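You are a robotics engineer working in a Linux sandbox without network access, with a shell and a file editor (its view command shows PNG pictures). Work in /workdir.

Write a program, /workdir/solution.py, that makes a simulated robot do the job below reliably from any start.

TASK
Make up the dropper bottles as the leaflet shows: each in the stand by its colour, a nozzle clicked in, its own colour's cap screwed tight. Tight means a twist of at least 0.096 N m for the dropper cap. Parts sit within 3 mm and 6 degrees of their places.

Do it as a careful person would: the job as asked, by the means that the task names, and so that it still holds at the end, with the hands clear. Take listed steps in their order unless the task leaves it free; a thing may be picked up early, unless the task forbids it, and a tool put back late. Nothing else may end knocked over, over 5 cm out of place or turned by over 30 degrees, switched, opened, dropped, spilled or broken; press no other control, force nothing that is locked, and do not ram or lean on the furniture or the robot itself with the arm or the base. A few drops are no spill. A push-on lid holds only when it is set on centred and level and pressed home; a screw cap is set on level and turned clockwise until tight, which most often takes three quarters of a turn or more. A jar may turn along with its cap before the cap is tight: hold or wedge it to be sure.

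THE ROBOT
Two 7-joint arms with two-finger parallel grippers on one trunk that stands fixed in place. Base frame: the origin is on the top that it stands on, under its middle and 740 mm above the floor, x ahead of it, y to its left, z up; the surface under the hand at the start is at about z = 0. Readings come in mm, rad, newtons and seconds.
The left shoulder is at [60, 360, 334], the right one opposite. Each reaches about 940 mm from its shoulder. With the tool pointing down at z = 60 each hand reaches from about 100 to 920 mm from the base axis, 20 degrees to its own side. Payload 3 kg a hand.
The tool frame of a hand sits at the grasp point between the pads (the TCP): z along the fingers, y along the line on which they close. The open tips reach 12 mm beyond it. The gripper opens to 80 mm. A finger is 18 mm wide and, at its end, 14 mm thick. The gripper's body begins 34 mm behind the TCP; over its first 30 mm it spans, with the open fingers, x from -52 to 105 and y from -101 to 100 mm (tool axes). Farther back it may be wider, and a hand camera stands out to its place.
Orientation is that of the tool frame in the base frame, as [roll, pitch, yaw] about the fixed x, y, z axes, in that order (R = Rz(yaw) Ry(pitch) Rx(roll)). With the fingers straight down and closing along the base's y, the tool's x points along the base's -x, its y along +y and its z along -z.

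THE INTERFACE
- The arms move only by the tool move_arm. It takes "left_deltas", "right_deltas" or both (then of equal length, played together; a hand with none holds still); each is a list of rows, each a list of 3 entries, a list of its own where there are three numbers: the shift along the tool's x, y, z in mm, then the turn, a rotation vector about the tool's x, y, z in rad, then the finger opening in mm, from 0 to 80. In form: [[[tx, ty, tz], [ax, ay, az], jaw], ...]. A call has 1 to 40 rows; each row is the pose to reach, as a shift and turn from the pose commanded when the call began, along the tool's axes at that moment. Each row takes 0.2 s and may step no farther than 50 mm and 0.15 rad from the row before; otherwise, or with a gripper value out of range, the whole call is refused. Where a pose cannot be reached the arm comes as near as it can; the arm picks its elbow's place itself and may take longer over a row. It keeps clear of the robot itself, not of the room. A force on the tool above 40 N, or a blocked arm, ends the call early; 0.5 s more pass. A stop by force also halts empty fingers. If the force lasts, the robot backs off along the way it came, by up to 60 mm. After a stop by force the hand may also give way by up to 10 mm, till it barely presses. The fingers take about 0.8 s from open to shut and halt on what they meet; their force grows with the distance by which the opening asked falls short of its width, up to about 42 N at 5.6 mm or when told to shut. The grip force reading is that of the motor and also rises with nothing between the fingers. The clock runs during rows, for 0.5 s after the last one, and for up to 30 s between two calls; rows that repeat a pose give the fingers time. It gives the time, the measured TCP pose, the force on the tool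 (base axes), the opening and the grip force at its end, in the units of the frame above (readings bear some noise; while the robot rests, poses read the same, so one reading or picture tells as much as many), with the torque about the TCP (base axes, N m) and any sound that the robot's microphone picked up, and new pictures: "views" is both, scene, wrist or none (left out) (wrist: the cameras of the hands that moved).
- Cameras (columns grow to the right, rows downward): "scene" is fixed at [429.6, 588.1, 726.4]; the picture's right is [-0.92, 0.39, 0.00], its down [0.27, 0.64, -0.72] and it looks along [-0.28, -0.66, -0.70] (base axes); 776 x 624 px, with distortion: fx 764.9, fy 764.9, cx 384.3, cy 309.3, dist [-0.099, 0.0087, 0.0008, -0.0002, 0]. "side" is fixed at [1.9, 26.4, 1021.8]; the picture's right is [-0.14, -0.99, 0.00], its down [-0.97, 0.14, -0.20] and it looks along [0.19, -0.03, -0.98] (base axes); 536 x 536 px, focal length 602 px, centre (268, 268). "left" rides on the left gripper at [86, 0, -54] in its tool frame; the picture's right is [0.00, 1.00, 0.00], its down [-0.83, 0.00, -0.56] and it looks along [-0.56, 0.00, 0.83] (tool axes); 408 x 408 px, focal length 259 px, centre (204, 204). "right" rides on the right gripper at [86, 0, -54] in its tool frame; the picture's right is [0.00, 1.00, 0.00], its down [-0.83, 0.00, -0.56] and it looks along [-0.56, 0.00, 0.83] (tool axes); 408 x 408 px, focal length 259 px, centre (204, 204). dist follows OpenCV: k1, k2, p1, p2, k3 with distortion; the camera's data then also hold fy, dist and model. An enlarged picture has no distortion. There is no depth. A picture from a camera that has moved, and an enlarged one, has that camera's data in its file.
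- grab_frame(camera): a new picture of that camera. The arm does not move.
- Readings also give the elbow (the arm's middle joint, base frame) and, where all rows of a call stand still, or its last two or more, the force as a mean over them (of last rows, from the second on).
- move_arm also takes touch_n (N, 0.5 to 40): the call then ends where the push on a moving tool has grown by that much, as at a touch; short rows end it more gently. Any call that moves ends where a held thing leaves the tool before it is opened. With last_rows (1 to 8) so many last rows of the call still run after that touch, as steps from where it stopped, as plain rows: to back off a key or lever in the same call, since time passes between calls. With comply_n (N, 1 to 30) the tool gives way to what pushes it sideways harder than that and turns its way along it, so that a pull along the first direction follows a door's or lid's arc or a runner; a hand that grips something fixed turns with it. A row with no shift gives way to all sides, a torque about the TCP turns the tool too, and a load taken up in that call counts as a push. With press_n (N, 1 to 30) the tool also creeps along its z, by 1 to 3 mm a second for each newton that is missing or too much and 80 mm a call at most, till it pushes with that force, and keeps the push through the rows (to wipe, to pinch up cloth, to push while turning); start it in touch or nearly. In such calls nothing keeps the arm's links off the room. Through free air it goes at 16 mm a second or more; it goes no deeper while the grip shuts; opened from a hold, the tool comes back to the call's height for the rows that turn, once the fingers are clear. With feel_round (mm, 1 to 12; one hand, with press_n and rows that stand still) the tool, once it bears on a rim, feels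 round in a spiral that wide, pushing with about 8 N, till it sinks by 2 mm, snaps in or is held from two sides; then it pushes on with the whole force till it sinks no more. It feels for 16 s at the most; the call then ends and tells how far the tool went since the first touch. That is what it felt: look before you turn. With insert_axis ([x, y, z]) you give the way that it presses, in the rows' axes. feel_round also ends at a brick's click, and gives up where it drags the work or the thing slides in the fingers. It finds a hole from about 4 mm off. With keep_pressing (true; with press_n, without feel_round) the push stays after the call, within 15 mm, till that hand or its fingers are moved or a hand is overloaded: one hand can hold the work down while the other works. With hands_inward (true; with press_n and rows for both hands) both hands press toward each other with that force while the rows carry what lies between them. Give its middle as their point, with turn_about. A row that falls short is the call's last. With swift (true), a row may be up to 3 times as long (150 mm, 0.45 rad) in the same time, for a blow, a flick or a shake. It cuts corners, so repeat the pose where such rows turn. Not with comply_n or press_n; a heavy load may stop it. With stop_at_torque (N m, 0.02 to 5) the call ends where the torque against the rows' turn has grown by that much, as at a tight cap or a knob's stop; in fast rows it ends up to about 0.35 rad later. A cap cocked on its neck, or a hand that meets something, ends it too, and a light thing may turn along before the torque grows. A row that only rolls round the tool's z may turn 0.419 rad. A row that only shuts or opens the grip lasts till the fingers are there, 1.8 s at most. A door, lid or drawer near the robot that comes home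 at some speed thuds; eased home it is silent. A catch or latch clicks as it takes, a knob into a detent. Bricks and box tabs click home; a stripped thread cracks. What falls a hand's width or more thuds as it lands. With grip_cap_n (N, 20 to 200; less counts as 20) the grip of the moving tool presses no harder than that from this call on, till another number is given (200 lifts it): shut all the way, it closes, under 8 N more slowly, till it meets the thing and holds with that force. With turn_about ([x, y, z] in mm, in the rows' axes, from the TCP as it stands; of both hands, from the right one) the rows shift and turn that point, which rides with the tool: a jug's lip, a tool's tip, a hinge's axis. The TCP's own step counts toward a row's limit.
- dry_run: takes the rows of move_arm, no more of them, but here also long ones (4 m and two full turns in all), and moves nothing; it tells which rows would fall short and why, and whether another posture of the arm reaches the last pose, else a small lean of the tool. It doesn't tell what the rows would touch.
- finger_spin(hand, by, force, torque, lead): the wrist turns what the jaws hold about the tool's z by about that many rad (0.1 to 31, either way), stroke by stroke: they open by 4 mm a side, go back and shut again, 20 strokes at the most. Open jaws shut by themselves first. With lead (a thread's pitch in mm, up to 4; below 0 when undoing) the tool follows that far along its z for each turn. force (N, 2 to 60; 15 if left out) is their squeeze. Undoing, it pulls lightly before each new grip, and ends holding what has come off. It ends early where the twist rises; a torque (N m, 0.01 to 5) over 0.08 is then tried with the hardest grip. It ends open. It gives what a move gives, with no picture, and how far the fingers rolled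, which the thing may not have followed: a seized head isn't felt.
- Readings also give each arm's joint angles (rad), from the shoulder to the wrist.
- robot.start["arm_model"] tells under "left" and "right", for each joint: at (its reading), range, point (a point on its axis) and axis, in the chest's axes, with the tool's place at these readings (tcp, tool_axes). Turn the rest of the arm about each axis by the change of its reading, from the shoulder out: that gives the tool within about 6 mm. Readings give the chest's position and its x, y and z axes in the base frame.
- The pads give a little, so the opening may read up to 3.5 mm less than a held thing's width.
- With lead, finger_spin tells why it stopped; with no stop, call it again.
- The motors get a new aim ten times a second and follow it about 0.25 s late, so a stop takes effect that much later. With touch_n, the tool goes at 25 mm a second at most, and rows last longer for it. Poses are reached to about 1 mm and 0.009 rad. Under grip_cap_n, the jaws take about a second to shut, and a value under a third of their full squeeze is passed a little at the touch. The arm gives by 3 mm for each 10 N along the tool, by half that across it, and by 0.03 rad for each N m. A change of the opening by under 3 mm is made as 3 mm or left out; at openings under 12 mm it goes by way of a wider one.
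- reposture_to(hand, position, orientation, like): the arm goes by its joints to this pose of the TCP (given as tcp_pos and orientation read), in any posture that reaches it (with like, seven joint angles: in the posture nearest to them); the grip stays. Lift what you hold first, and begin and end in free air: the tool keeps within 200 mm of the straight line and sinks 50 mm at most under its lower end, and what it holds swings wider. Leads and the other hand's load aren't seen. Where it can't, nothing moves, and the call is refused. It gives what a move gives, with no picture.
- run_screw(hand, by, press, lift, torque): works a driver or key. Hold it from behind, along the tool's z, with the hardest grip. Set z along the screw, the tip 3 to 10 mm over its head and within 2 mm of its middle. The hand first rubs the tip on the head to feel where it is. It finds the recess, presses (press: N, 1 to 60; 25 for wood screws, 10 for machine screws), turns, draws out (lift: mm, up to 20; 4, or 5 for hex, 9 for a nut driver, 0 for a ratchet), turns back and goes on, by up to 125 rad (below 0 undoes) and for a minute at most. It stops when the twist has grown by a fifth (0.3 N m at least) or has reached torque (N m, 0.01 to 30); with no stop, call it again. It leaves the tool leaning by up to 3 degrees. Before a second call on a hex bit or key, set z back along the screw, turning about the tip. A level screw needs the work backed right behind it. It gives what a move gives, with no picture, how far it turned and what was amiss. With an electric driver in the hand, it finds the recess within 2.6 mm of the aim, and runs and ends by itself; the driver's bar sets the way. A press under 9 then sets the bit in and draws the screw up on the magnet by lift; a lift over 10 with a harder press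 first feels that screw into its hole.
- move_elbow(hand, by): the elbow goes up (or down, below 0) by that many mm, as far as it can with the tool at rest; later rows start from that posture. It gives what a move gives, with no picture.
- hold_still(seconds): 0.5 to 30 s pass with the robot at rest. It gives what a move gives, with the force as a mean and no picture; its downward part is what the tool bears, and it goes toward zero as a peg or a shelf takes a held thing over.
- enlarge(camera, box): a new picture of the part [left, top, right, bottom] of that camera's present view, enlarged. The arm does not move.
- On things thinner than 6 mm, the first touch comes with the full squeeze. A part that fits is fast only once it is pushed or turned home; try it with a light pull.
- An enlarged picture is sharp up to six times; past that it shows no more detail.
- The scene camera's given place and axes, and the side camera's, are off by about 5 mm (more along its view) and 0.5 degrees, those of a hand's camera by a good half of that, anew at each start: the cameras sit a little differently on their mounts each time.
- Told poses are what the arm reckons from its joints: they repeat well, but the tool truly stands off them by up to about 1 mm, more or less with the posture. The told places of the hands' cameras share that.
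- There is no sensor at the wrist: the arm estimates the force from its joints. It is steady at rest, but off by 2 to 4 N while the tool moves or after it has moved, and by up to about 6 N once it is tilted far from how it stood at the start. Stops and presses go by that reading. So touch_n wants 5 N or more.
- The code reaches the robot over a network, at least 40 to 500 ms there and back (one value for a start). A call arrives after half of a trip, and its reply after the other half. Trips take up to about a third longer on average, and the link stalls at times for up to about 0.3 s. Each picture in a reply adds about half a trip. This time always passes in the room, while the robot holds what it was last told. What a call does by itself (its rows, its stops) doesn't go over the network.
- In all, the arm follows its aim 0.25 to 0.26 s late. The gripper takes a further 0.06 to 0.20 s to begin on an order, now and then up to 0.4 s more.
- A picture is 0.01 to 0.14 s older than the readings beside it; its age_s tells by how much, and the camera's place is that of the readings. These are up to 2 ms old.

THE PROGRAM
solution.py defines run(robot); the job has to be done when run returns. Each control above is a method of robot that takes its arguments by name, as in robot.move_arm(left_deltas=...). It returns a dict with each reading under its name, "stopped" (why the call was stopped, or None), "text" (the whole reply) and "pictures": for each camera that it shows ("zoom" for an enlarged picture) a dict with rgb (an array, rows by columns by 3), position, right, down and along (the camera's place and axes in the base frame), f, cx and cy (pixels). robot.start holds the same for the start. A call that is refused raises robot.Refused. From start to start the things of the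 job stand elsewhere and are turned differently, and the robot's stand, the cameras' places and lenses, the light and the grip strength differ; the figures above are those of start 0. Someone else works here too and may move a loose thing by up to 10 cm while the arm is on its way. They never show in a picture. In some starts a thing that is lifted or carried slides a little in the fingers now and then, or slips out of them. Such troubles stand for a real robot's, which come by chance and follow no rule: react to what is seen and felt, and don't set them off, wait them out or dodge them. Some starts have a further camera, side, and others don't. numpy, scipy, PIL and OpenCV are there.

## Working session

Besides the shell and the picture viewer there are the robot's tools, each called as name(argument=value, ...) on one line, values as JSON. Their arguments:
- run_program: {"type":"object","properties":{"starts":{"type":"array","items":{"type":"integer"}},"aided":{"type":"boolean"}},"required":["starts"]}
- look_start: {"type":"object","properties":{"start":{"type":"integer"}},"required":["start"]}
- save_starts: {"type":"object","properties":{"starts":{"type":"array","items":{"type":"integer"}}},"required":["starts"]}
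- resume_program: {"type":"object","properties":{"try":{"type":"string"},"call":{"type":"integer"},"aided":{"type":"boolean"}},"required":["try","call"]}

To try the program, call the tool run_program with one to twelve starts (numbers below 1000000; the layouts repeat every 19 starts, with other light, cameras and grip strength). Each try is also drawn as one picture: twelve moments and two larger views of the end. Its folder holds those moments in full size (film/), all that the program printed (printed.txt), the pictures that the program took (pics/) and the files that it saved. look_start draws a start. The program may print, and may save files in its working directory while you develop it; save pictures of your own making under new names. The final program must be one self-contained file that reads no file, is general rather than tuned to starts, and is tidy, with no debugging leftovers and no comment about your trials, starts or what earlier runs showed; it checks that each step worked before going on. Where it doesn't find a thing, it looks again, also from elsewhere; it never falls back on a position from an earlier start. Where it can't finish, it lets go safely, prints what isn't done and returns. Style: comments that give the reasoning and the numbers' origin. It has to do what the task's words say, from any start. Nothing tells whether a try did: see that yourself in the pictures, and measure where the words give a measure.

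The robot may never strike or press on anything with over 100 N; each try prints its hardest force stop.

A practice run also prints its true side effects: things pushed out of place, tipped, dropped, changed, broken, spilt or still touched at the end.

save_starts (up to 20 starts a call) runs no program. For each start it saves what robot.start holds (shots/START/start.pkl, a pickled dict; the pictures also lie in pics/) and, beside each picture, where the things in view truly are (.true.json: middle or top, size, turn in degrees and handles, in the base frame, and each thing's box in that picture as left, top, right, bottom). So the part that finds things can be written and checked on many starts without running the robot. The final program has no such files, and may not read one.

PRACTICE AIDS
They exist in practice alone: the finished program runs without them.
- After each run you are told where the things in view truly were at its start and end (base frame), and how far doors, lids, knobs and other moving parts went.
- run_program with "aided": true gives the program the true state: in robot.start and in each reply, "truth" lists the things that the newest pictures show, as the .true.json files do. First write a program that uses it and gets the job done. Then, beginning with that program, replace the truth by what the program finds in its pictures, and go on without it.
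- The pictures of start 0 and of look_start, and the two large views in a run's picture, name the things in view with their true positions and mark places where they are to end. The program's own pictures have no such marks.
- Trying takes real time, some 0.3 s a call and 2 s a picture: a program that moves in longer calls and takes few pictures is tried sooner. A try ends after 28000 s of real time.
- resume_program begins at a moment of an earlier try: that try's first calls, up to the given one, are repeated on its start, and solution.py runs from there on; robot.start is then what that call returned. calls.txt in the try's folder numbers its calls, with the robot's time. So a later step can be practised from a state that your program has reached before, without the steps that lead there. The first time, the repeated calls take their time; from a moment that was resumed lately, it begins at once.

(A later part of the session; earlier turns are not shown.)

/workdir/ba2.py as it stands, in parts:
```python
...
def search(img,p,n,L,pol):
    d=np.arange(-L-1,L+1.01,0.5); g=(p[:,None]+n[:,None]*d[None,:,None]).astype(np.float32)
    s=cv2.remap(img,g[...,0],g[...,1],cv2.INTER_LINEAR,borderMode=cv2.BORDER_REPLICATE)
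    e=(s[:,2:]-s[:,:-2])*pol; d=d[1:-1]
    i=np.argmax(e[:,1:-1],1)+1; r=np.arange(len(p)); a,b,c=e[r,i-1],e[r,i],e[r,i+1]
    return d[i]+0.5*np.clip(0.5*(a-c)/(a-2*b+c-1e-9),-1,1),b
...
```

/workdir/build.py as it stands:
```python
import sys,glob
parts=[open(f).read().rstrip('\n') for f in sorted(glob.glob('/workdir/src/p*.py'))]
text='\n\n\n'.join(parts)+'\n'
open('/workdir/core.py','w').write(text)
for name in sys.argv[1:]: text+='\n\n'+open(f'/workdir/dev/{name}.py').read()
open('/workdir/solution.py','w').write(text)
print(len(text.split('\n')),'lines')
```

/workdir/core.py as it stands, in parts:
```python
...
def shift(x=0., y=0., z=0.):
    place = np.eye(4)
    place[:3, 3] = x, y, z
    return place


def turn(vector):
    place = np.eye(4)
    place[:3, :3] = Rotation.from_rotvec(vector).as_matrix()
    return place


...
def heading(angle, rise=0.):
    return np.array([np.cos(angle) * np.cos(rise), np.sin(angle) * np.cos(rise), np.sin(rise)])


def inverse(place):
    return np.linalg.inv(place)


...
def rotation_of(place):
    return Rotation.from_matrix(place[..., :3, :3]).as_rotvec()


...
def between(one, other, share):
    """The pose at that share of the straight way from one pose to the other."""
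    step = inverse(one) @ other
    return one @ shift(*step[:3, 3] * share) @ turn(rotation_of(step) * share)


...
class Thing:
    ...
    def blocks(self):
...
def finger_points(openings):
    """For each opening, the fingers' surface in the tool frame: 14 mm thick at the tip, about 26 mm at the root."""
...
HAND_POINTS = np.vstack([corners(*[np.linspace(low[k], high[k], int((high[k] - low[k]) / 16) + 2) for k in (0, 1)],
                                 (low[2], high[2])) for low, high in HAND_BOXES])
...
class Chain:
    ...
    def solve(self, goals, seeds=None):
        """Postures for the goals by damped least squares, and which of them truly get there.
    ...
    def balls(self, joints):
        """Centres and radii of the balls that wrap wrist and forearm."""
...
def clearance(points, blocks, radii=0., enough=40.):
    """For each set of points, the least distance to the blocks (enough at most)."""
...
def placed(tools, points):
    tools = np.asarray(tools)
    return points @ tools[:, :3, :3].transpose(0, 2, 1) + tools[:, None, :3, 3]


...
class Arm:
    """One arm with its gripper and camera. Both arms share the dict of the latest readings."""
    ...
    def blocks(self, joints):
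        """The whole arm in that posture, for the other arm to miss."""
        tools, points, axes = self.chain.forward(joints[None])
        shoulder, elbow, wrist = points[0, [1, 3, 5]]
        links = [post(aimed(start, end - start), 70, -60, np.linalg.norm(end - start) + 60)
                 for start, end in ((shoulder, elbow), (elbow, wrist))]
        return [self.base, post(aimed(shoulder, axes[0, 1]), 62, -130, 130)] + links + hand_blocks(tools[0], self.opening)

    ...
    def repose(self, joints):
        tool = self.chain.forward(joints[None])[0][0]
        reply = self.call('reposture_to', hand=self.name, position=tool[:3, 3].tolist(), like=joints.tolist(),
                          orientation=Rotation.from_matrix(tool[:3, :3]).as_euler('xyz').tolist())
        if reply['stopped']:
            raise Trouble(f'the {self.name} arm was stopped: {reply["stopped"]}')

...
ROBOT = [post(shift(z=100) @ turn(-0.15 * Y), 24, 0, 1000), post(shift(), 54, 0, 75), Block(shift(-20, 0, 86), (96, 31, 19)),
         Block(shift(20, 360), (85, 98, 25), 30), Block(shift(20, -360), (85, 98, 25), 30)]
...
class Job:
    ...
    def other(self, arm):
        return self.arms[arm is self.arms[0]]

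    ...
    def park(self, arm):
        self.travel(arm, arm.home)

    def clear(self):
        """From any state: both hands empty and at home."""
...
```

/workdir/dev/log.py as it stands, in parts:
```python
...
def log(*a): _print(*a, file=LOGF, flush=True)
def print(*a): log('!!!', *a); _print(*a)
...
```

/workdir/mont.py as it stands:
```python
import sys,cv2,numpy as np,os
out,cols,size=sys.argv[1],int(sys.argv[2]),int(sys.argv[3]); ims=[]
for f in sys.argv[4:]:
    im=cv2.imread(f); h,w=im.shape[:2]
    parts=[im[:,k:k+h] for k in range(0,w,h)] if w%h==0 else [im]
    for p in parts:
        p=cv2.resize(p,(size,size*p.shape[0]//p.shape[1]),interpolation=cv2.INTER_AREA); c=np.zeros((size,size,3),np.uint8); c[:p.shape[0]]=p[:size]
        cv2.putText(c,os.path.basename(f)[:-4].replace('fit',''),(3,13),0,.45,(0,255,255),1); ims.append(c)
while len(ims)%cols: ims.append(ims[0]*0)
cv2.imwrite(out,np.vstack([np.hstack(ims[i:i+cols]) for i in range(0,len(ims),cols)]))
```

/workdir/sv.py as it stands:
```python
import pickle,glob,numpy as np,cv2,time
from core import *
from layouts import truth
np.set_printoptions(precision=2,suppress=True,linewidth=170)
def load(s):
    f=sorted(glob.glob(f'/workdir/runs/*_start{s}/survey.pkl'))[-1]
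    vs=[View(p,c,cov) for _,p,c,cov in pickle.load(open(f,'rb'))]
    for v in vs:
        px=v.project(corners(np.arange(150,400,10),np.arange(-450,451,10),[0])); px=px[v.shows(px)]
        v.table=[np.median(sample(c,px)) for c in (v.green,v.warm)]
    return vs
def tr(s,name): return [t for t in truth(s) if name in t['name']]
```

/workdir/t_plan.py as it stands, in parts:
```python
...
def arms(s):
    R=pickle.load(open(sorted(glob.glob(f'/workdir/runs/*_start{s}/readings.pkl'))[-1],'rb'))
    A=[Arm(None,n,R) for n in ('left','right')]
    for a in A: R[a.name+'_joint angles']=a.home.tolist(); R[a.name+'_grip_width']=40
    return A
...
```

run_program(starts=[6,1])

```text
start 6: the program ran to its end; ended at 1619 s after 1224 calls; force stops 0; side effects: none; picture: runs/018_start6/film.png
truly, at the start (base frame, mm): bottle stand middle [257.0, 11.0, 13.0], turned -154.0 degrees; paint bottle middle [90.0, 156.0, 39.0], turned -97.0 degrees; paint bottle middle [446.0, 189.0, 39.0], turned -82.0 degrees; paint bottle middle [287.0, 207.0, 39.0], turned 149.0 degrees; dropper nozzle middle [417.0, 10.0, 6.0], turned 158.0 degrees; dropper cap middle [488.0, -328.0, 13.0], turned 4.0 degrees; dropper nozzle middle [456.0, -127.0, 6.0], turned -50.0 degrees; dropper cap middle [206.0, -234.0, 13.0], turned 48.0 degrees; dropper nozzle middle [476.0, -268.0, 6.0], turned -62.0 degrees; dropper cap middle [378.0, -305.0, 13.0], turned -96.0 degrees; dropper leaflet middle [609.0, 6.0, 133.0], turned -88.0 degrees; paint pot middle [630.0, -470.0, 44.0], turned -93.0 degrees; box lid middle [595.0, 460.0, 147.0], turned -90.0 degrees; storage box middle [595.0, 460.0, 76.0], turned -90.0 degrees; paint pot middle [580.0, -560.0, 44.0], turned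 -66.0 degrees; nozzle holder middle [330.0, -175.0, 8.0], turned -90.0 degrees
truly, at the end (base frame, mm): bottle stand middle [257.0, 11.0, 13.0], turned -154.0 degrees; paint bottle middle [340.0, 359.0, 39.0], turned -97.0 degrees; paint bottle middle [446.0, 189.0, 39.0], turned -82.0 degrees; paint bottle middle [287.0, 207.0, 39.0], turned 149.0 degrees; dropper nozzle middle [417.0, 10.0, 6.0], turned 158.0 degrees; dropper cap middle [488.0, -328.0, 13.0], turned 4.0 degrees; dropper nozzle middle [456.0, -127.0, 6.0], turned -50.0 degrees; dropper cap middle [206.0, -234.0, 13.0], turned 48.0 degrees; dropper nozzle middle [476.0, -268.0, 6.0], turned -62.0 degrees; dropper cap middle [378.0, -305.0, 13.0], turned -96.0 degrees; box lid middle [595.0, 460.0, 147.0], turned -90.0 degrees
the red bottle is not to be seen in the right hand; looking again
the red bottle is not to be seen in the right hand; looking again
the right arm refuses: it found no way there; nothing moved; looking again
the red bottle is not to be seen in the right hand; looking again
the red bottle is not to be seen in the right hand; looking again
the red bottle is not to be seen in the right hand; looking again
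the red bottle is not to be seen in the right hand; looking again
the red bottle is not to be seen in the right hand; looking again
the red bottle is not to be seen in the right hand; looking again
the red bottle is not to be seen in the right hand; looking again
the red bottle is not to be seen in the right hand; looking again
the red bottle is not to be seen in the right hand; looking again
Not done: red bottle, red nozzle, red cap, yellow bottle, yellow nozzle, yellow cap, blue bottle, blue nozzle, blue cap

start 1: the program ran to its end; ended at 719 s after 925 calls; force stops 0; side effects: none; picture: runs/018_start1/film.png
truly, at the start (base frame, mm): bottle stand middle [350.0, 29.0, 13.0], turned 48.0 degrees; paint bottle middle [245.0, 188.0, 39.0], turned -118.0 degrees; paint bottle middle [421.0, 212.0, 39.0], turned 36.0 degrees; paint bottle middle [121.0, 53.0, 39.0], turned 84.0 degrees; dropper nozzle middle [203.0, -149.0, 6.0], turned -25.0 degrees; dropper cap middle [411.0, -350.0, 13.0], turned -57.0 degrees; dropper nozzle middle [296.0, -118.0, 6.0], turned -177.0 degrees; dropper cap middle [141.0, -183.0, 13.0], turned 129.0 degrees; dropper nozzle middle [413.0, -217.0, 6.0], turned 133.0 degrees; dropper cap middle [222.0, -266.0, 13.0], turned -81.0 degrees; dropper leaflet middle [587.0, -85.0, 133.0], turned -85.0 degrees; box lid middle [595.0, 460.0, 147.0], turned -90.0 degrees; paint pot middle [630.0, -470.0, 44.0], turned -93.0 degrees; nozzle holder middle [330.0, -175.0, 8.0], turned -90.0 degrees; paint pot middle [580.0, -560.0, 44.0], turned -66.0 degrees; storage box middle [595.0, 460.0, 76.0], turned -90.0 degrees
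truly, at the end (base frame, mm): bottle stand middle [350.0, 29.0, 13.0], turned 48.0 degrees; paint bottle middle [245.0, 188.0, 39.0], turned -118.0 degrees; paint bottle middle [421.0, 212.0, 39.0], turned 36.0 degrees; paint bottle middle [121.0, 53.0, 39.0], turned 84.0 degrees; dropper nozzle middle [203.0, -149.0, 6.0], turned -25.0 degrees; dropper cap middle [411.0, -350.0, 13.0], turned -57.0 degrees; dropper nozzle middle [421.0, -77.0, 6.0], turned -163.0 degrees; dropper cap middle [141.0, -183.0, 13.0], turned 129.0 degrees; dropper nozzle middle [413.0, -217.0, 6.0], turned 133.0 degrees; dropper cap middle [222.0, -266.0, 13.0], turned -81.0 degrees; box lid middle [595.0, 460.0, 147.0], turned -90.0 degrees
the left arm fell short by 21 mm and 0.00 rad; looking again
the left arm fell short by 22 mm and 0.01 rad; looking again
the left arm fell short by 22 mm and 0.01 rad; looking again
the left arm fell short by 23 mm and 0.01 rad; looking again
the left arm fell short by 21 mm and 0.01 rad; looking again
the left arm fell short by 20 mm and 0.01 rad; looking again
the left arm fell short by 20 mm and 0.01 rad; looking again
the left arm fell short by 20 mm and 0.00 rad; looking again
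the left arm fell short by 21 mm and 0.01 rad; looking again
the left arm fell short by 17 mm and 0.01 rad; looking again
the left arm fell short by 25 mm and 0.00 rad; looking again
the left arm fell short by 18 mm and 0.01 rad; looking again
Not done: red bottle, red nozzle, red cap, yellow bottle, yellow nozzle, yellow cap, blue bottle, blue nozzle, blue cap
```

```bash
cd /workdir; sed -n '/table/,$p' runs/018_start6/log.txt | head -44 | cut -c1-220; echo; sed -n '/table/,$p' runs/018_start1/log.txt | head -40 | cut -c1-220; grep -B3 -A1 "X right" runs/018_start6/log.txt | cut -c1-200; tail -1 runs/018*/log.txt; python mont.py v/a.jpg 4 400 $(ls runs/018_start6/fit00[1-4]*.jpg runs/018_start1/fit00[1-4]*.jpg)
```

```text
   table ('red', 'yellow', 'blue') [256.82  11.23] ['red cap [ 487. -328.   13.] ', 'nozzle [416.  11.   6.] ', 'blue cap [ 376. -305.   13.] ', 'blue bottle [287. 207.  39.] ', 'nozzle [ 475. -267.    6.] ', 'nozzle [ 4
TAKE t=62 real=48 red bottle at [ 89.59 155.89  39.29] axis [-0. -0.  1.] leans=False right fit open=46 cost=0.3
      76.0 r reposture_to   p=[89.8, 155.8, 140.1] F=[-0.3, -0.5, 0.4] Mz=-0.01 w=79.7 DQ=0.07 
      77.5 r move_arm 1 {'grip_cap_n': 200} p=[89.6, 155.7, 140.2] F=[-0.2, -0.9, 0.3] Mz=0.01 w=45.7  
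      79.8 r move_arm 1 {'touch_n': 10.0} p=[89.6, 155.7, 140.2] F=[-0.2, -0.9, 0.3] Mz=0.01 w=45.7  
   measure_resting bottle #1 match=0.54 fits=1 d=[ 0.78 -0.89 -0.23] w=[-0.    0.    0.01] at=[ 90.25 155.01   0.21]
      84.3 r move_arm 3 {'touch_n': 10.0} p=[90.5, 155.5, 95.3] F=[-1.5, -0.5, 3.0] Mz=-0.22 w=45.7  
      86.6 r move_arm 1  p=[90.2, 155.5, 95.3] F=[0.7, -2.4, 0.7] Mz=-0.19 w=45.7  
      88.9 r move_arm 1  p=[91.2, 155.3, 95.1] F=[-0.8, -3.0, 0.3] Mz=-0.15 w=45.7  
      91.2 r move_arm 1  p=[90.0, 154.7, 95.3] F=[0.2, -1.3, 0.6] Mz=-0.11 w=45.7  
   measure_resting bottle #2 match=0.57 fits=1 d=[-0.88  0.54 -0.6 ] w=[0.   0.   0.01] at=[ 89.19 155.56  -0.39]
      95.1 r move_arm 2 {'touch_n': 10.0} p=[89.8, 156.1, 65.7] F=[-1.4, -1.5, 0.9] Mz=0.09 w=45.7  
      97.4 r move_arm 1  p=[89.8, 155.2, 66.0] F=[-0.1, 0.1, 1.1] Mz=0.03 w=45.7  
   measure_resting bottle #3 match=0.59 fits=1 d=[-0.38 -0.11 -0.36] w=[-0.  0.  0.] at=[ 88.74 155.45  -0.74]
      100.3 r move_arm 1 {'touch_n': 10.0} p=[88.9, 155.5, 59.3] F=[1.0, -2.6, -0.3] Mz=0.04 w=45.7  
      102.8 r move_arm 1 {'touch_n': 10.0} p=[89.9, 155.3, 48.5] F=[-2.0, -1.2, 0.0] Mz=0.04 w=45.7  
      105.1 r move_arm 1  p=[89.8, 155.1, 49.6] F=[-0.1, -1.5, 2.3] Mz=-0.04 w=45.7  
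      107.5 r move_arm 1  p=[88.4, 155.4, 49.7] F=[-0.6, -3.1, -0.5] Mz=-0.05 w=45.7  
      109.9 r move_arm 1  p=[89.4, 155.9, 48.6] F=[-0.4, -1.9, 0.5] Mz=-0.12 w=45.7  
      112.4 r move_arm 1  p=[89.3, 155.7, 49.5] F=[-1.1, -2.0, 1.7] Mz=-0.09 w=45.7  
      114.0 r move_arm 1 {'grip_cap_n': 25.0} p=[89.2, 155.5, 49.3] F=[0.7, -1.5, 1.1] Mz=-0.07 w=32.8  
      116.7 r move_arm 3  p=[89.6, 155.3, 89.6] F=[-2.1, -1.1, -1.9] Mz=-0.1 w=32.6  
PUT_IN t=118 real=75 right red
      122.9 r move_arm 20  p=[235.9, 94.7, 111.3] F=[-1.2, -0.6, 0.4] Mz=-0.17 w=32.6  
      126.3 r move_arm 13  p=[318.8, 30.9, 123.6] F=[-1.3, 1.2, -0.6] Mz=-0.01 w=32.6  
   measure_held bottle #4 match=0.00 fits=28 d=[0. 0. 0.] w=[-0.  0. -0.] at=[318.58  31.25  73.5 ]
!!! the red bottle is not to be seen in the right hand; looking again
CLEAR t=128 real=84 ()
PUT_DOWN t=128 real=84 right
      133.5 r move_arm 20  p=[346.0, 130.8, 130.8] F=[-0.8, -1.5, -2.0] Mz=-0.04 w=32.6  
      138.5 r move_arm 20  p=[350.1, 227.9, 122.3] F=[-2.1, -2.3, -0.1] Mz=0.01 w=32.6  
      143.3 r move_arm 20  p=[341.5, 306.3, 105.5] F=[0.0, -2.6, -0.4] Mz=-0.03 w=32.6  
      148.1 r move_arm 20  p=[340.7, 359.9, 90.8] F=[-1.6, -2.6, 0.9] Mz=-0.01 w=32.6  
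LOWER t=148 real=103 right
      151.3 r move_arm 11 {'touch_n': 8} p=[339.7, 360.4, 49.4] F=[-1.5, -1.4, 2.2] Mz=-0.12 w=32.6  
   -> -0.7578982198700004
      153.8 r move_arm 1 {'grip_cap_n': 200} p=[339.6, 360.0, 46.8] F=[-2.1, -0.1, 0.0] Mz=-0.22 w=42.7  
      157.3 r move_arm 7  p=[340.4, 359.2, 137.2] F=[-0.8, -0.7, 0.3] Mz=0.0 w=42.7  
   measure_resting bottle #5 match=0.48 fits=1 d=[ 0.87  0.08 -0.03] w=[-0.   -0.   -0.01] at=[340.54 359.98   0.13]
      163.0 r reposture_to   p=[339.8, -400.2, 499.8] F=[-0.4, -0.2, 0.5] Mz=-0.03 w=42.7  
SURVEY t=163 real=112 ()
      164.3 l reposture_to   p=[350.1, 359.7, 399.7] F=[-0.6, 0.5, 2.6] Mz=-0.06 w=79.6  
      165.3 l move_arm 1 {'grip_cap_n': 200} p=[350.0, 359.8, 399.7] F=[-0.6, 0.6, 2.4] Mz=0.04 w=79.6  
      173.5 l reposture_to   p=[350.2, 79.6, 399.6] F=[-0.6, 1.1, 2.8] Mz=0.07 w=79.6  

   table ('red', 'yellow', 'blue') [350.7   28.72] ['red cap [ 413. -351.   13.] ', 'nozzle [ 204. -150.    7.] ', 'nozzle [ 414. -217.    6.] ', 'nozzle [ 298. -118.    6.] ', 'blue cap [ 223. -266.   13.] ', 'blue bott
TAKE t=39 real=39 nozzle at [ 297.54 -118.33    6.41] axis [-0.71  0.65 -0.27] leans=False left move open=30 cost=1.8
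      50.9 l reposture_to   p=[302.6, -123.1, 103.1] F=[-0.4, -0.7, 0.7] Mz=0.09 w=80.0  
      52.2 l move_arm 1 {'grip_cap_n': 200} p=[302.4, -123.0, 103.1] F=[-0.3, -0.8, 0.7] Mz=0.11 w=30.1  
   measure_fixtures holder #1 match=0.54 fits=1 d=[-1.9  -1.91  0.  ] w=[ 0.    0.   -0.01] at=[ 329.33 -177.38    0.  ]
      54.2 l move_arm 1 {'touch_n': 10.0} p=[302.4, -123.0, 103.1] F=[-0.4, -0.7, 0.7] Mz=0.1 w=30.1  
   measure_resting nozzle #2 match=1.00 fits=1 d=[-1.79 -0.21  0.09] w=[0. 0. 0.] at=[ 302.5  -124.72    9.03]
      57.9 l move_arm 3 {'touch_n': 10.0} p=[300.4, -124.2, 58.2] F=[-1.1, 0.6, -0.3] Mz=0.19 w=30.1  
      59.8 l move_arm 1  p=[300.6, -123.3, 58.4] F=[-1.0, 0.3, -0.6] Mz=0.16 w=30.1  
   measure_resting nozzle #3 match=0.99 fits=1 d=[-0.1   0.08  0.07] w=[0. 0. 0.] at=[ 302.4  -124.63    9.09]
      62.8 l move_arm 2 {'touch_n': 10.0} p=[301.2, -123.2, 29.2] F=[-1.4, -0.3, -1.0] Mz=0.17 w=30.1  
      64.6 l move_arm 1  p=[300.8, -124.0, 29.4] F=[-1.3, 0.0, -1.0] Mz=0.14 w=30.1  
   measure_resting nozzle #4 match=0.99 fits=1 d=[ 0.06 -0.13 -0.3 ] w=[ 0.  0. -0.] at=[ 302.46 -124.77    8.79]
      66.7 l move_arm 1 {'touch_n': 10.0} p=[301.3, -123.4, 23.4] F=[-1.4, -0.3, -0.9] Mz=0.21 w=30.1  
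      68.5 l move_arm 1  p=[301.3, -123.4, 23.5] F=[-1.4, -0.3, -0.8] Mz=0.2 w=30.1  
      70.4 l move_arm 1  p=[300.1, -123.1, 22.9] F=[-0.9, -0.4, -0.9] Mz=0.18 w=30.1  
      72.3 l move_arm 1  p=[301.0, -124.5, 23.2] F=[-1.0, 0.0, -0.9] Mz=0.14 w=30.1  
      74.1 l move_arm 1  p=[300.7, -124.1, 23.2] F=[-0.8, -0.1, -1.1] Mz=0.12 w=30.1  
      75.1 l move_arm 1 {'touch_n': 10.0} p=[300.9, -123.2, 12.9] F=[-1.4, -0.2, -0.2] Mz=0.19 w=30.1  
      76.9 l move_arm 1  p=[300.8, -123.1, 12.8] F=[-1.4, -0.3, 0.0] Mz=0.17 w=30.1  
      78.8 l move_arm 1  p=[300.8, -123.1, 12.8] F=[-1.4, -0.3, 0.0] Mz=0.19 w=30.1  
      80.6 l move_arm 1  p=[300.8, -124.0, 12.3] F=[-1.9, 0.1, -0.1] Mz=0.17 w=30.1  
      82.4 l move_arm 1  p=[300.7, -123.7, 12.8] F=[-1.6, -0.3, -0.5] Mz=0.26 w=30.1  
      83.8 l move_arm 1 {'grip_cap_n': 25.0} p=[300.7, -123.6, 13.8] F=[-2.1, -0.2, -0.1] Mz=0.18 w=15.4  
      86.0 l move_arm 3  p=[300.2, -123.6, 53.0] F=[-1.0, 0.5, -0.1] Mz=-0.06 w=15.4  
PUT_DOWN t=87 real=63 left
      88.9 l reposture_to   p=[426.9, -80.0, 52.8] F=[-2.5, 0.2, -1.3] Mz=0.1 w=15.4  
LOWER t=89 real=64 left
      91.9 l move_arm 11 {'touch_n': 8} p=[427.5, -80.1, 13.6] F=[-1.1, 1.1, 0.4] Mz=0.11 w=15.6  ["stopped in row 11 (left hand): the force on the tool changed by as much as was asked; the commanded pose now lies on the
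   -> 0.6000000000000245
      94.0 l move_arm 1 {'grip_cap_n': 200} p=[427.4, -80.1, 13.5] F=[-1.0, 1.1, 0.3] Mz=0.09 w=25.5  
      96.9 l move_arm 6  p=[426.9, -79.6, 103.4] F=[-1.1, -0.4, -1.1] Mz=-0.02 w=25.5  
   measure_resting nozzle #5 match=1.00 fits=1 d=[0.34 2.83 0.08] w=[ 0.    0.   -0.44] at=[428.81 -80.66   8.82]
TAKE t=98 real=71 blue cap at [ 223.01 -266.41   12.92] axis [-0.17  0.99  0.  ] leans=False left move open=38 cost=3.3
      101.5 l reposture_to   p=[220.1, -248.2, 105.0] F=[0.3, -1.1, -0.8] Mz=0.1 w=25.5  
      103.2 l move_arm 1 {'grip_cap_n': 200} p=[219.5, -247.4, 104.7] F=[0.3, -1.1, -0.3] Mz=0.08 w=37.5  
      105.0 l move_arm 1 {'touch_n': 10.0} p=[220.4, -248.8, 104.6] F=[0.4, -0.9, -0.5] Mz=0.06 w=37.5  
      106.9 l move_arm 1  p=[219.5, -248.5, 105.8] F=[0.4, -0.8, -0.7] Mz=0.03 w=37.5  
      108.7 l move_arm 1  p=[219.7, -247.5, 104.6] F=[0.4, -0.7, -0.1] Mz=0.06 w=37.5  
   measure_resting cap #6 match=0.90 fits=1 d=[-2.17 -0.24  0.18] w=[-0.   -0.   -0.01] at=[ 220.84 -266.65   13.1 ]
   table ('red', 'yellow', 'blue') [256.8   11.59] ['nozzle [416.  11.   6.] ', 'red cap [ 487. -328.   13.] ', 'blue bottle [287. 207.  39.] ', 'blue cap [ 376. -305.   13.] ', 'nozzle [ 475. -267.  
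RESUME t=341 real=245 ('red',)
TAKE t=341 real=248 red bottle at [339.92 357.59  38.99] axis [ 0.   -0.01  1.  ] leans=False right fit open=46 cost=0.3
   X right reposture_to the right arm refuses: it found no way there; nothing moved
!!! the right arm refuses: it found no way there; nothing moved; looking againtail: option used in invalid context -- 1
```

View /workdir/v/a.jpg

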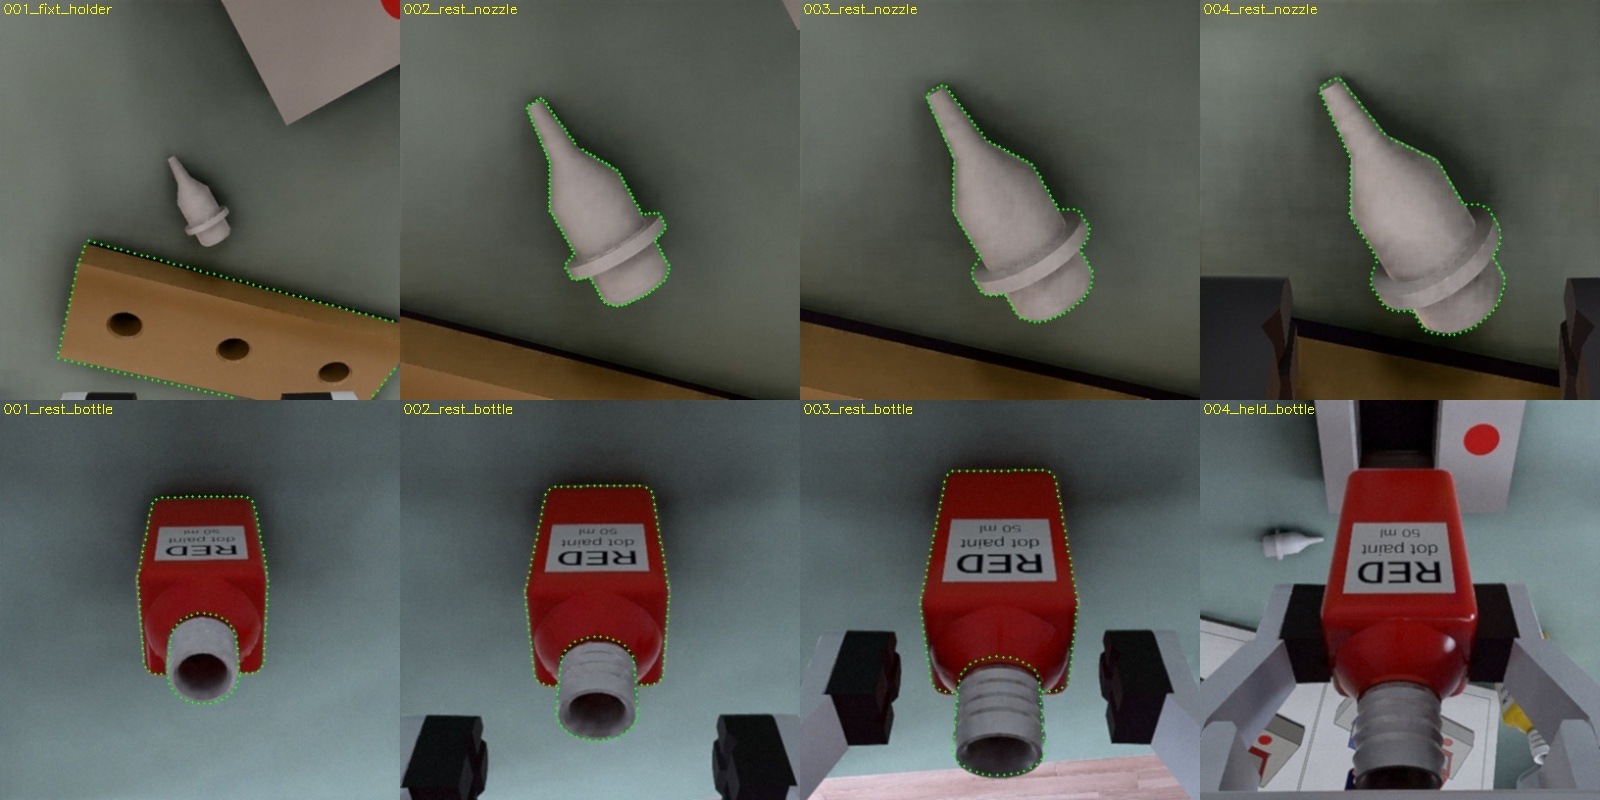

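```bash
cd /workdir && grep -m1 -B6 "fell short" runs/018_start1/log.txt | cut -c1-700; grep -m1 "stopped in row 11" runs/018_start1/log.txt | cut -c100-900; for s in 1 6; do tail -n1 runs/018_start$s/log.txt; done; grep -B4 "X right" runs/018_start6/log.txt | cut -c1-250; grep -c DQ runs/018_start*/log.txt; grep -h DQ runs/018_start*/log.txt | cut -c1-120 | sort -k12 | tail -5
```

```text
      108.7 l move_arm 1  p=[219.7, -247.5, 104.6] F=[0.4, -0.7, -0.1] Mz=0.06 w=37.5  
   measure_resting cap #6 match=0.90 fits=1 d=[-2.17 -0.24  0.18] w=[-0.   -0.   -0.01] at=[ 220.84 -266.65   13.1 ]
      112.4 l move_arm 3 {'touch_n': 10.0} p=[218.7, -253.5, 61.0] F=[-0.1, -0.4, 0.3] Mz=0.15 w=37.5  
      114.2 l move_arm 1  p=[218.7, -253.3, 59.7] F=[-0.2, -0.8, 0.3] Mz=0.18 w=37.5  
   measure_resting cap #7 match=0.83 fits=1 d=[-0.04  0.08 -0.03] w=[-0. -0. -0.] at=[ 220.8  -266.57   13.08]
      116.3 l move_arm 2 {'touch_n': 10.0} p=[218.7, -254.9, 52.5] F=[-0.1, -0.4, -0.2] Mz=0.16 w=37.5  ["left hand out of reach, approached as far as the arm can: row 1 (row 1: the arm would meet the robot's body; short by 6.0 mm and 0.0 rad)"]
!!! the left arm fell short by 21 mm and 0.00 rad; looking again
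"stopped in row 11 (left hand): the force on the tool changed by as much as was asked; the commanded pose now lies on the row's line, as far along as the tool got"]
END 519.747563123703
END 1051.709270954132
      341.0 r reposture_to   p=[339.8, -400.0, 500.1] F=[0.3, -0.1, -1.3] Mz=-0.08 w=79.7  
   table ('red', 'yellow', 'blue') [256.8   11.59] ['nozzle [416.  11.   6.] ', 'red cap [ 487. -328.   13.] ', 'blue bottle [287. 207.  39.] ', 'blue cap [ 376. -305.   13.] ', 'nozzle [ 475. -267.    6.] ', 'nozzle [ 454. -127.    6.] ', 'red bottl
RESUME t=341 real=245 ('red',)
TAKE t=341 real=248 red bottle at [339.92 357.59  38.99] axis [ 0.   -0.01  1.  ] leans=False right fit open=46 cost=0.3
   X right reposture_to the right arm refuses: it found no way there; nothing moved
runs/018_start1/log.txt:0
runs/018_start6/log.txt:1
      76.0 r reposture_to   p=[89.8, 155.8, 140.1] F=[-0.3, -0.5, 0.4] Mz=-0.01 w=79.7 DQ=0.07 
```

```bash
cd /workdir && cat > dev/probe.py <<'E'
def run(robot):
    J = Job(robot); J.clear(); rng = np.random.default_rng(1); out = []
    L, R = J.arms; shown = 0
    for n in range(150):
        a = J.arms[n % 2]; o = J.other(a)
        what = ('base', 'base', 'mast')[n % 3]
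        c = np.array([60, -a.side*360, 0.]) if what == 'base' else np.zeros(3)
        az = a.side*rng.uniform(0, 1.5) if what == 'base' else rng.uniform(-1.2, 1.2)
        z = rng.choice([13, 50, 110])
        Rm = turn(Z*rng.uniform(-np.pi, np.pi)) @ turn(Y*(np.pi + rng.choice([0, 0, .3, -.3, .6, -.6])))
        poses = np.array([shift(*c + heading(az)*r + Z*z) @ Rm for r in np.linspace(280, 80, 38)])
        q, ok = a.chain.solve(poses[:1])
        if not ok[0] or np.minimum(q - a.chain.low, a.chain.high - q).min() < .25: continue
        top = shift(z=430 - z) @ poses[0]; top[:2, 3] = 340, 0
        qt, ok = a.chain.solve([top], q[0])
        if not ok[0]: continue
        try: a.repose(qt[0])
        except Trouble as e: log('no', e); continue
        steps = inverse(a.tool) @ np.concatenate([[shift(z=150) @ poses[0]], poses])
        r = robot.dry_run(**{a.name + '_deltas': [[s[:3, 3].tolist(), rotation_of(s).tolist(), 30.] for s in steps]})
        if shown < 3: log(r['text'][:900], list(r)); shown += 1
        out.append((a.name, what, poses, q[0], o.joints, r['text']))
        J.park(a)
    pickle.dump(out, open('probe.pkl', 'wb')); pickle.dump(dict(robot.start, pictures=None), open('readings.pkl', 'wb'))
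E
python build.py log probe
```

```text
1921 lines
```

run_program(starts=[1])

```text
start 1: the program ran to its end; ended at 713 s after 328 calls; force stops 0; side effects: none; picture: runs/019_start1/film.png
truly, at the start (base frame, mm): bottle stand middle [350.0, 29.0, 13.0], turned 48.0 degrees; paint bottle middle [245.0, 188.0, 39.0], turned -118.0 degrees; paint bottle middle [421.0, 212.0, 39.0], turned 36.0 degrees; paint bottle middle [121.0, 53.0, 39.0], turned 84.0 degrees; dropper nozzle middle [203.0, -149.0, 6.0], turned -25.0 degrees; dropper cap middle [411.0, -350.0, 13.0], turned -57.0 degrees; dropper nozzle middle [296.0, -118.0, 6.0], turned -177.0 degrees; dropper cap middle [141.0, -183.0, 13.0], turned 129.0 degrees; dropper nozzle middle [413.0, -217.0, 6.0], turned 133.0 degrees; dropper cap middle [222.0, -266.0, 13.0], turned -81.0 degrees; dropper leaflet middle [587.0, -85.0, 133.0], turned -85.0 degrees; box lid middle [595.0, 460.0, 147.0], turned -90.0 degrees; paint pot middle [630.0, -470.0, 44.0], turned -93.0 degrees; nozzle holder middle [330.0, -175.0, 8.0], turned -90.0 degrees; paint pot middle [580.0, -560.0, 44.0], turned -66.0 degrees; storage box middle [595.0, 460.0, 76.0], turned -90.0 degrees
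truly, at the end (base frame, mm): bottle stand middle [350.0, 29.0, 13.0], turned 48.0 degrees; paint bottle middle [245.0, 188.0, 39.0], turned -118.0 degrees; paint bottle middle [421.0, 212.0, 39.0], turned 36.0 degrees; paint bottle middle [121.0, 53.0, 39.0], turned 84.0 degrees; dropper nozzle middle [203.0, -149.0, 6.0], turned -25.0 degrees; dropper cap middle [411.0, -350.0, 13.0], turned -57.0 degrees; dropper nozzle middle [296.0, -118.0, 6.0], turned -177.0 degrees; dropper cap middle [141.0, -183.0, 13.0], turned 129.0 degrees; dropper nozzle middle [413.0, -217.0, 6.0], turned 133.0 degrees; dropper cap middle [222.0, -266.0, 13.0], turned -81.0 degrees; box lid middle [595.0, 460.0, 147.0], turned -90.0 degrees
```

```bash
cd /workdir && grep -v "^      " runs/019_start1/log.txt | head -12 | cut -c1-900; grep -c "^no" runs/019_start1/log.txt
```

```text
CLEAR t=0 real=0 ()
left hand would fall short: row 33, 34, 35, 36, 37, 38, 39 (row 33: the arm would meet the robot's body; short by 5.0 mm and 0.0 rad; no clear posture reaches the last pose from here) ['stopped', 'text', 'left hand would fall short', 'pictures']
right hand would fall short: row 2, 3, 4, 5, 6, 7, 8, 9, 10, 11, 12, 13, 14, 15, 16, 17, 18, 19, 20, 21, 22, 23, 24, 25, 26, 27, 28, 29, 30, 31, 32, 33, 34, 35, 36, 37, 38, 39 (row 2: the arm would meet the robot's body; short by 95.0 mm and 0.0 rad; no clear posture reaches the last pose from here) ['stopped', 'text', 'right hand would fall short', 'pictures']
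left hand would fall short: row 17, 18, 19, 20, 21, 22, 23, 24, 25, 26, 27, 28, 29, 30, 31, 32, 33, 34, 35, 36, 37, 38, 39 (row 17: the arm would meet the robot's body; short by 8.0 mm and 0.0 rad; no clear posture reaches the last pose from here) ['stopped', 'text', 'left hand would fall short', 'pictures']
0
```

```bash
cd /workdir && cat > t_probe.py <<'E'
from sv import *
import re
R=pickle.load(open('runs/019_start1/readings.pkl','rb')); A={n:Arm(None,n,R) for n in ('left','right')}
for n,what,poses,q,oq,text in sorted(pickle.load(open('runs/019_start1/probe.pkl','rb')),key=lambda x:x[1]):
    a=A[n]; o=A['left' if n=='right' else 'right']
    m=re.search(r'\(row (\d+): ([^;]*); short by ([\d.]+)',text)
    if not m: print(what,'free'); continue
    k=int(m[1])-2
    if k<1 or 'body' not in m[2]: continue
    p=between(poses[k],poses[k-1],float(m[3])/5.4)
    for t in list(poses[:k])+[p]: q=a.chain.solve([t],q)[0][0]
    B=o.blocks(oq); sets={'base':B[:1],'shoulder':B[1:2],'links':B[2:],'plate':ROBOT[3:]} if what=='base' else {'pole':ROBOT[:1],'foot':ROBOT[1:2],'bracket':ROBOT[2:3]}
    hp=placed([p],HAND_POINTS); fp=placed([p],finger_points([30])[0]); balls,rad=a.chain.balls(q[None]); res=[]
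    for nm,b in sets.items():
        for part,sl in (('body',np.abs(HAND_POINTS[:,0])<=32),('back',HAND_POINTS[:,0]<-32),('cam',HAND_POINTS[:,0]>40)): res.append((clearance(hp[:,sl],b,enough=99.)[0],nm,part))
        res.append((clearance(fp,b,enough=99.)[0],nm,'fing'))
        res.append((clearance(balls[:,:3],b,rad[:3],99.)[0],nm,'wrist')); res.append((clearance(balls[:,3:],b,rad[3:],99.)[0],nm,'fore'))
    print(what,n[0],f'z={p[2,3]:.0f}',' '.join(f'{b}/{c}:{d:.0f}' for d,b,c in sorted(res)[:3]))
E
python t_probe.py
```

```text
base l z=110 shoulder/fore:-1 base/back:15 base/fing:22
base l z=50 shoulder/fore:23 base/body:23 links/fore:40
base l z=13 base/cam:29 plate/cam:39 shoulder/fore:50
base r z=110 shoulder/wrist:-2 base/body:6 base/back:12
base l z=50 base/body:14 shoulder/fore:26 base/fore:53
base l z=110 shoulder/wrist:-6 base/cam:6 base/body:7
base l z=13 shoulder/wrist:1 base/body:17 plate/body:22
base l z=110 shoulder/wrist:-0 base/body:22 shoulder/fore:55
base l z=13 shoulder/wrist:3 base/wrist:16 shoulder/fore:21
base l z=13 base/body:25 shoulder/fore:36 base/fore:49
base r z=110 shoulder/fore:-5 base/body:8 shoulder/wrist:31
base r z=110 shoulder/wrist:-10 base/back:3 base/body:13
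base l z=13 base/body:20 shoulder/fore:28 plate/body:35
base l z=110 base/cam:14 base/body:16 shoulder/fore:21
base r z=13 base/wrist:-14 shoulder/fore:13 links/wrist:20
base r z=13 base/body:27 plate/body:31 shoulder/fore:51
base l z=50 base/cam:24 shoulder/fore:37 base/fore:56
base r z=110 base/body:6 shoulder/fore:48 base/fing:68
base r z=50 shoulder/fore:-13 base/body:10 base/fore:22
base r z=110 shoulder/wrist:-6 base/body:12 shoulder/fore:53
base r z=50 base/body:16 shoulder/fore:42 plate/body:55
base r z=13 base/body:11 shoulder/fore:42 plate/body:46
base r z=13 plate/body:22 shoulder/wrist:22 base/body:23
base l z=13 base/body:7 shoulder/fore:25 base/fore:36
base r z=50 base/body:16 shoulder/wrist:34 plate/body:55
base l z=50 base/body:6 shoulder/fore:6 base/back:6
base r z=50 shoulder/wrist:-7 base/body:12 base/wrist:46
base l z=13 base/cam:13 plate/body:28 base/body:31
base r z=50 base/cam:14 shoulder/fore:28 links/fore:48
base l z=13 base/body:13 shoulder/fore:27 base/fore:37
base r z=13 base/body:9 base/back:9 shoulder/fore:16
base r z=13 base/body:8 shoulder/fore:34 plate/body:47
base r z=110 shoulder/fore:-1 base/body:7 shoulder/wrist:14
base l z=13 base/cam:17 shoulder/fore:52 base/fore:68
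base l z=50 shoulder/fore:21 base/body:25 plate/body:41
base r z=110 shoulder/wrist:1 base/body:22 shoulder/fore:43
base l z=13 plate/body:24 base/body:28 shoulder/wrist:39
base r z=13 base/back:20 base/fing:26 base/body:33
base l z=13 shoulder/wrist:19 base/body:20 base/wrist:27
base r z=50 base/body:16 shoulder/fore:41 plate/body:62
base r z=13 base/body:15 shoulder/wrist:22 plate/body:25
base l z=13 base/cam:12 shoulder/fore:38 plate/fing:54
base r z=110 shoulder/fore:1 base/body:9 base/fore:36
base l z=13 plate/body:17 base/body:26 shoulder/wrist:37
mast free
mast r z=50 pole/fore:-25 bracket/body:-17 bracket/fing:-1
mast r z=110 pole/body:-21 pole/fore:1 bracket/fing:17
mast r z=110 pole/body:-10 bracket/fing:-1 bracket/body:28
mast r z=13 pole/fore:-26 bracket/cam:-15 foot/cam:-2
mast r z=50 bracket/body:-17 bracket/back:-16 bracket/fing:-7
mast r z=50 pole/cam:-15 bracket/body:-6 bracket/cam:2
mast r z=13 bracket/cam:-3 foot/cam:-3 bracket/wrist:13
mast l z=110 pole/fore:-31 pole/body:-10 bracket/fing:26
mast r z=13 bracket/wrist:-23 foot/back:-9 bracket/body:-6
mast free
mast l z=50 bracket/body:-13 pole/fore:-11 pole/cam:-9
mast free
mast free
mast l z=50 foot/fing:6 bracket/cam:12 bracket/body:17
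mast free
mast l z=50 bracket/body:-9 pole/cam:-7 pole/fore:-5
mast l z=50 pole/cam:-12 bracket/body:2 bracket/cam:2
```

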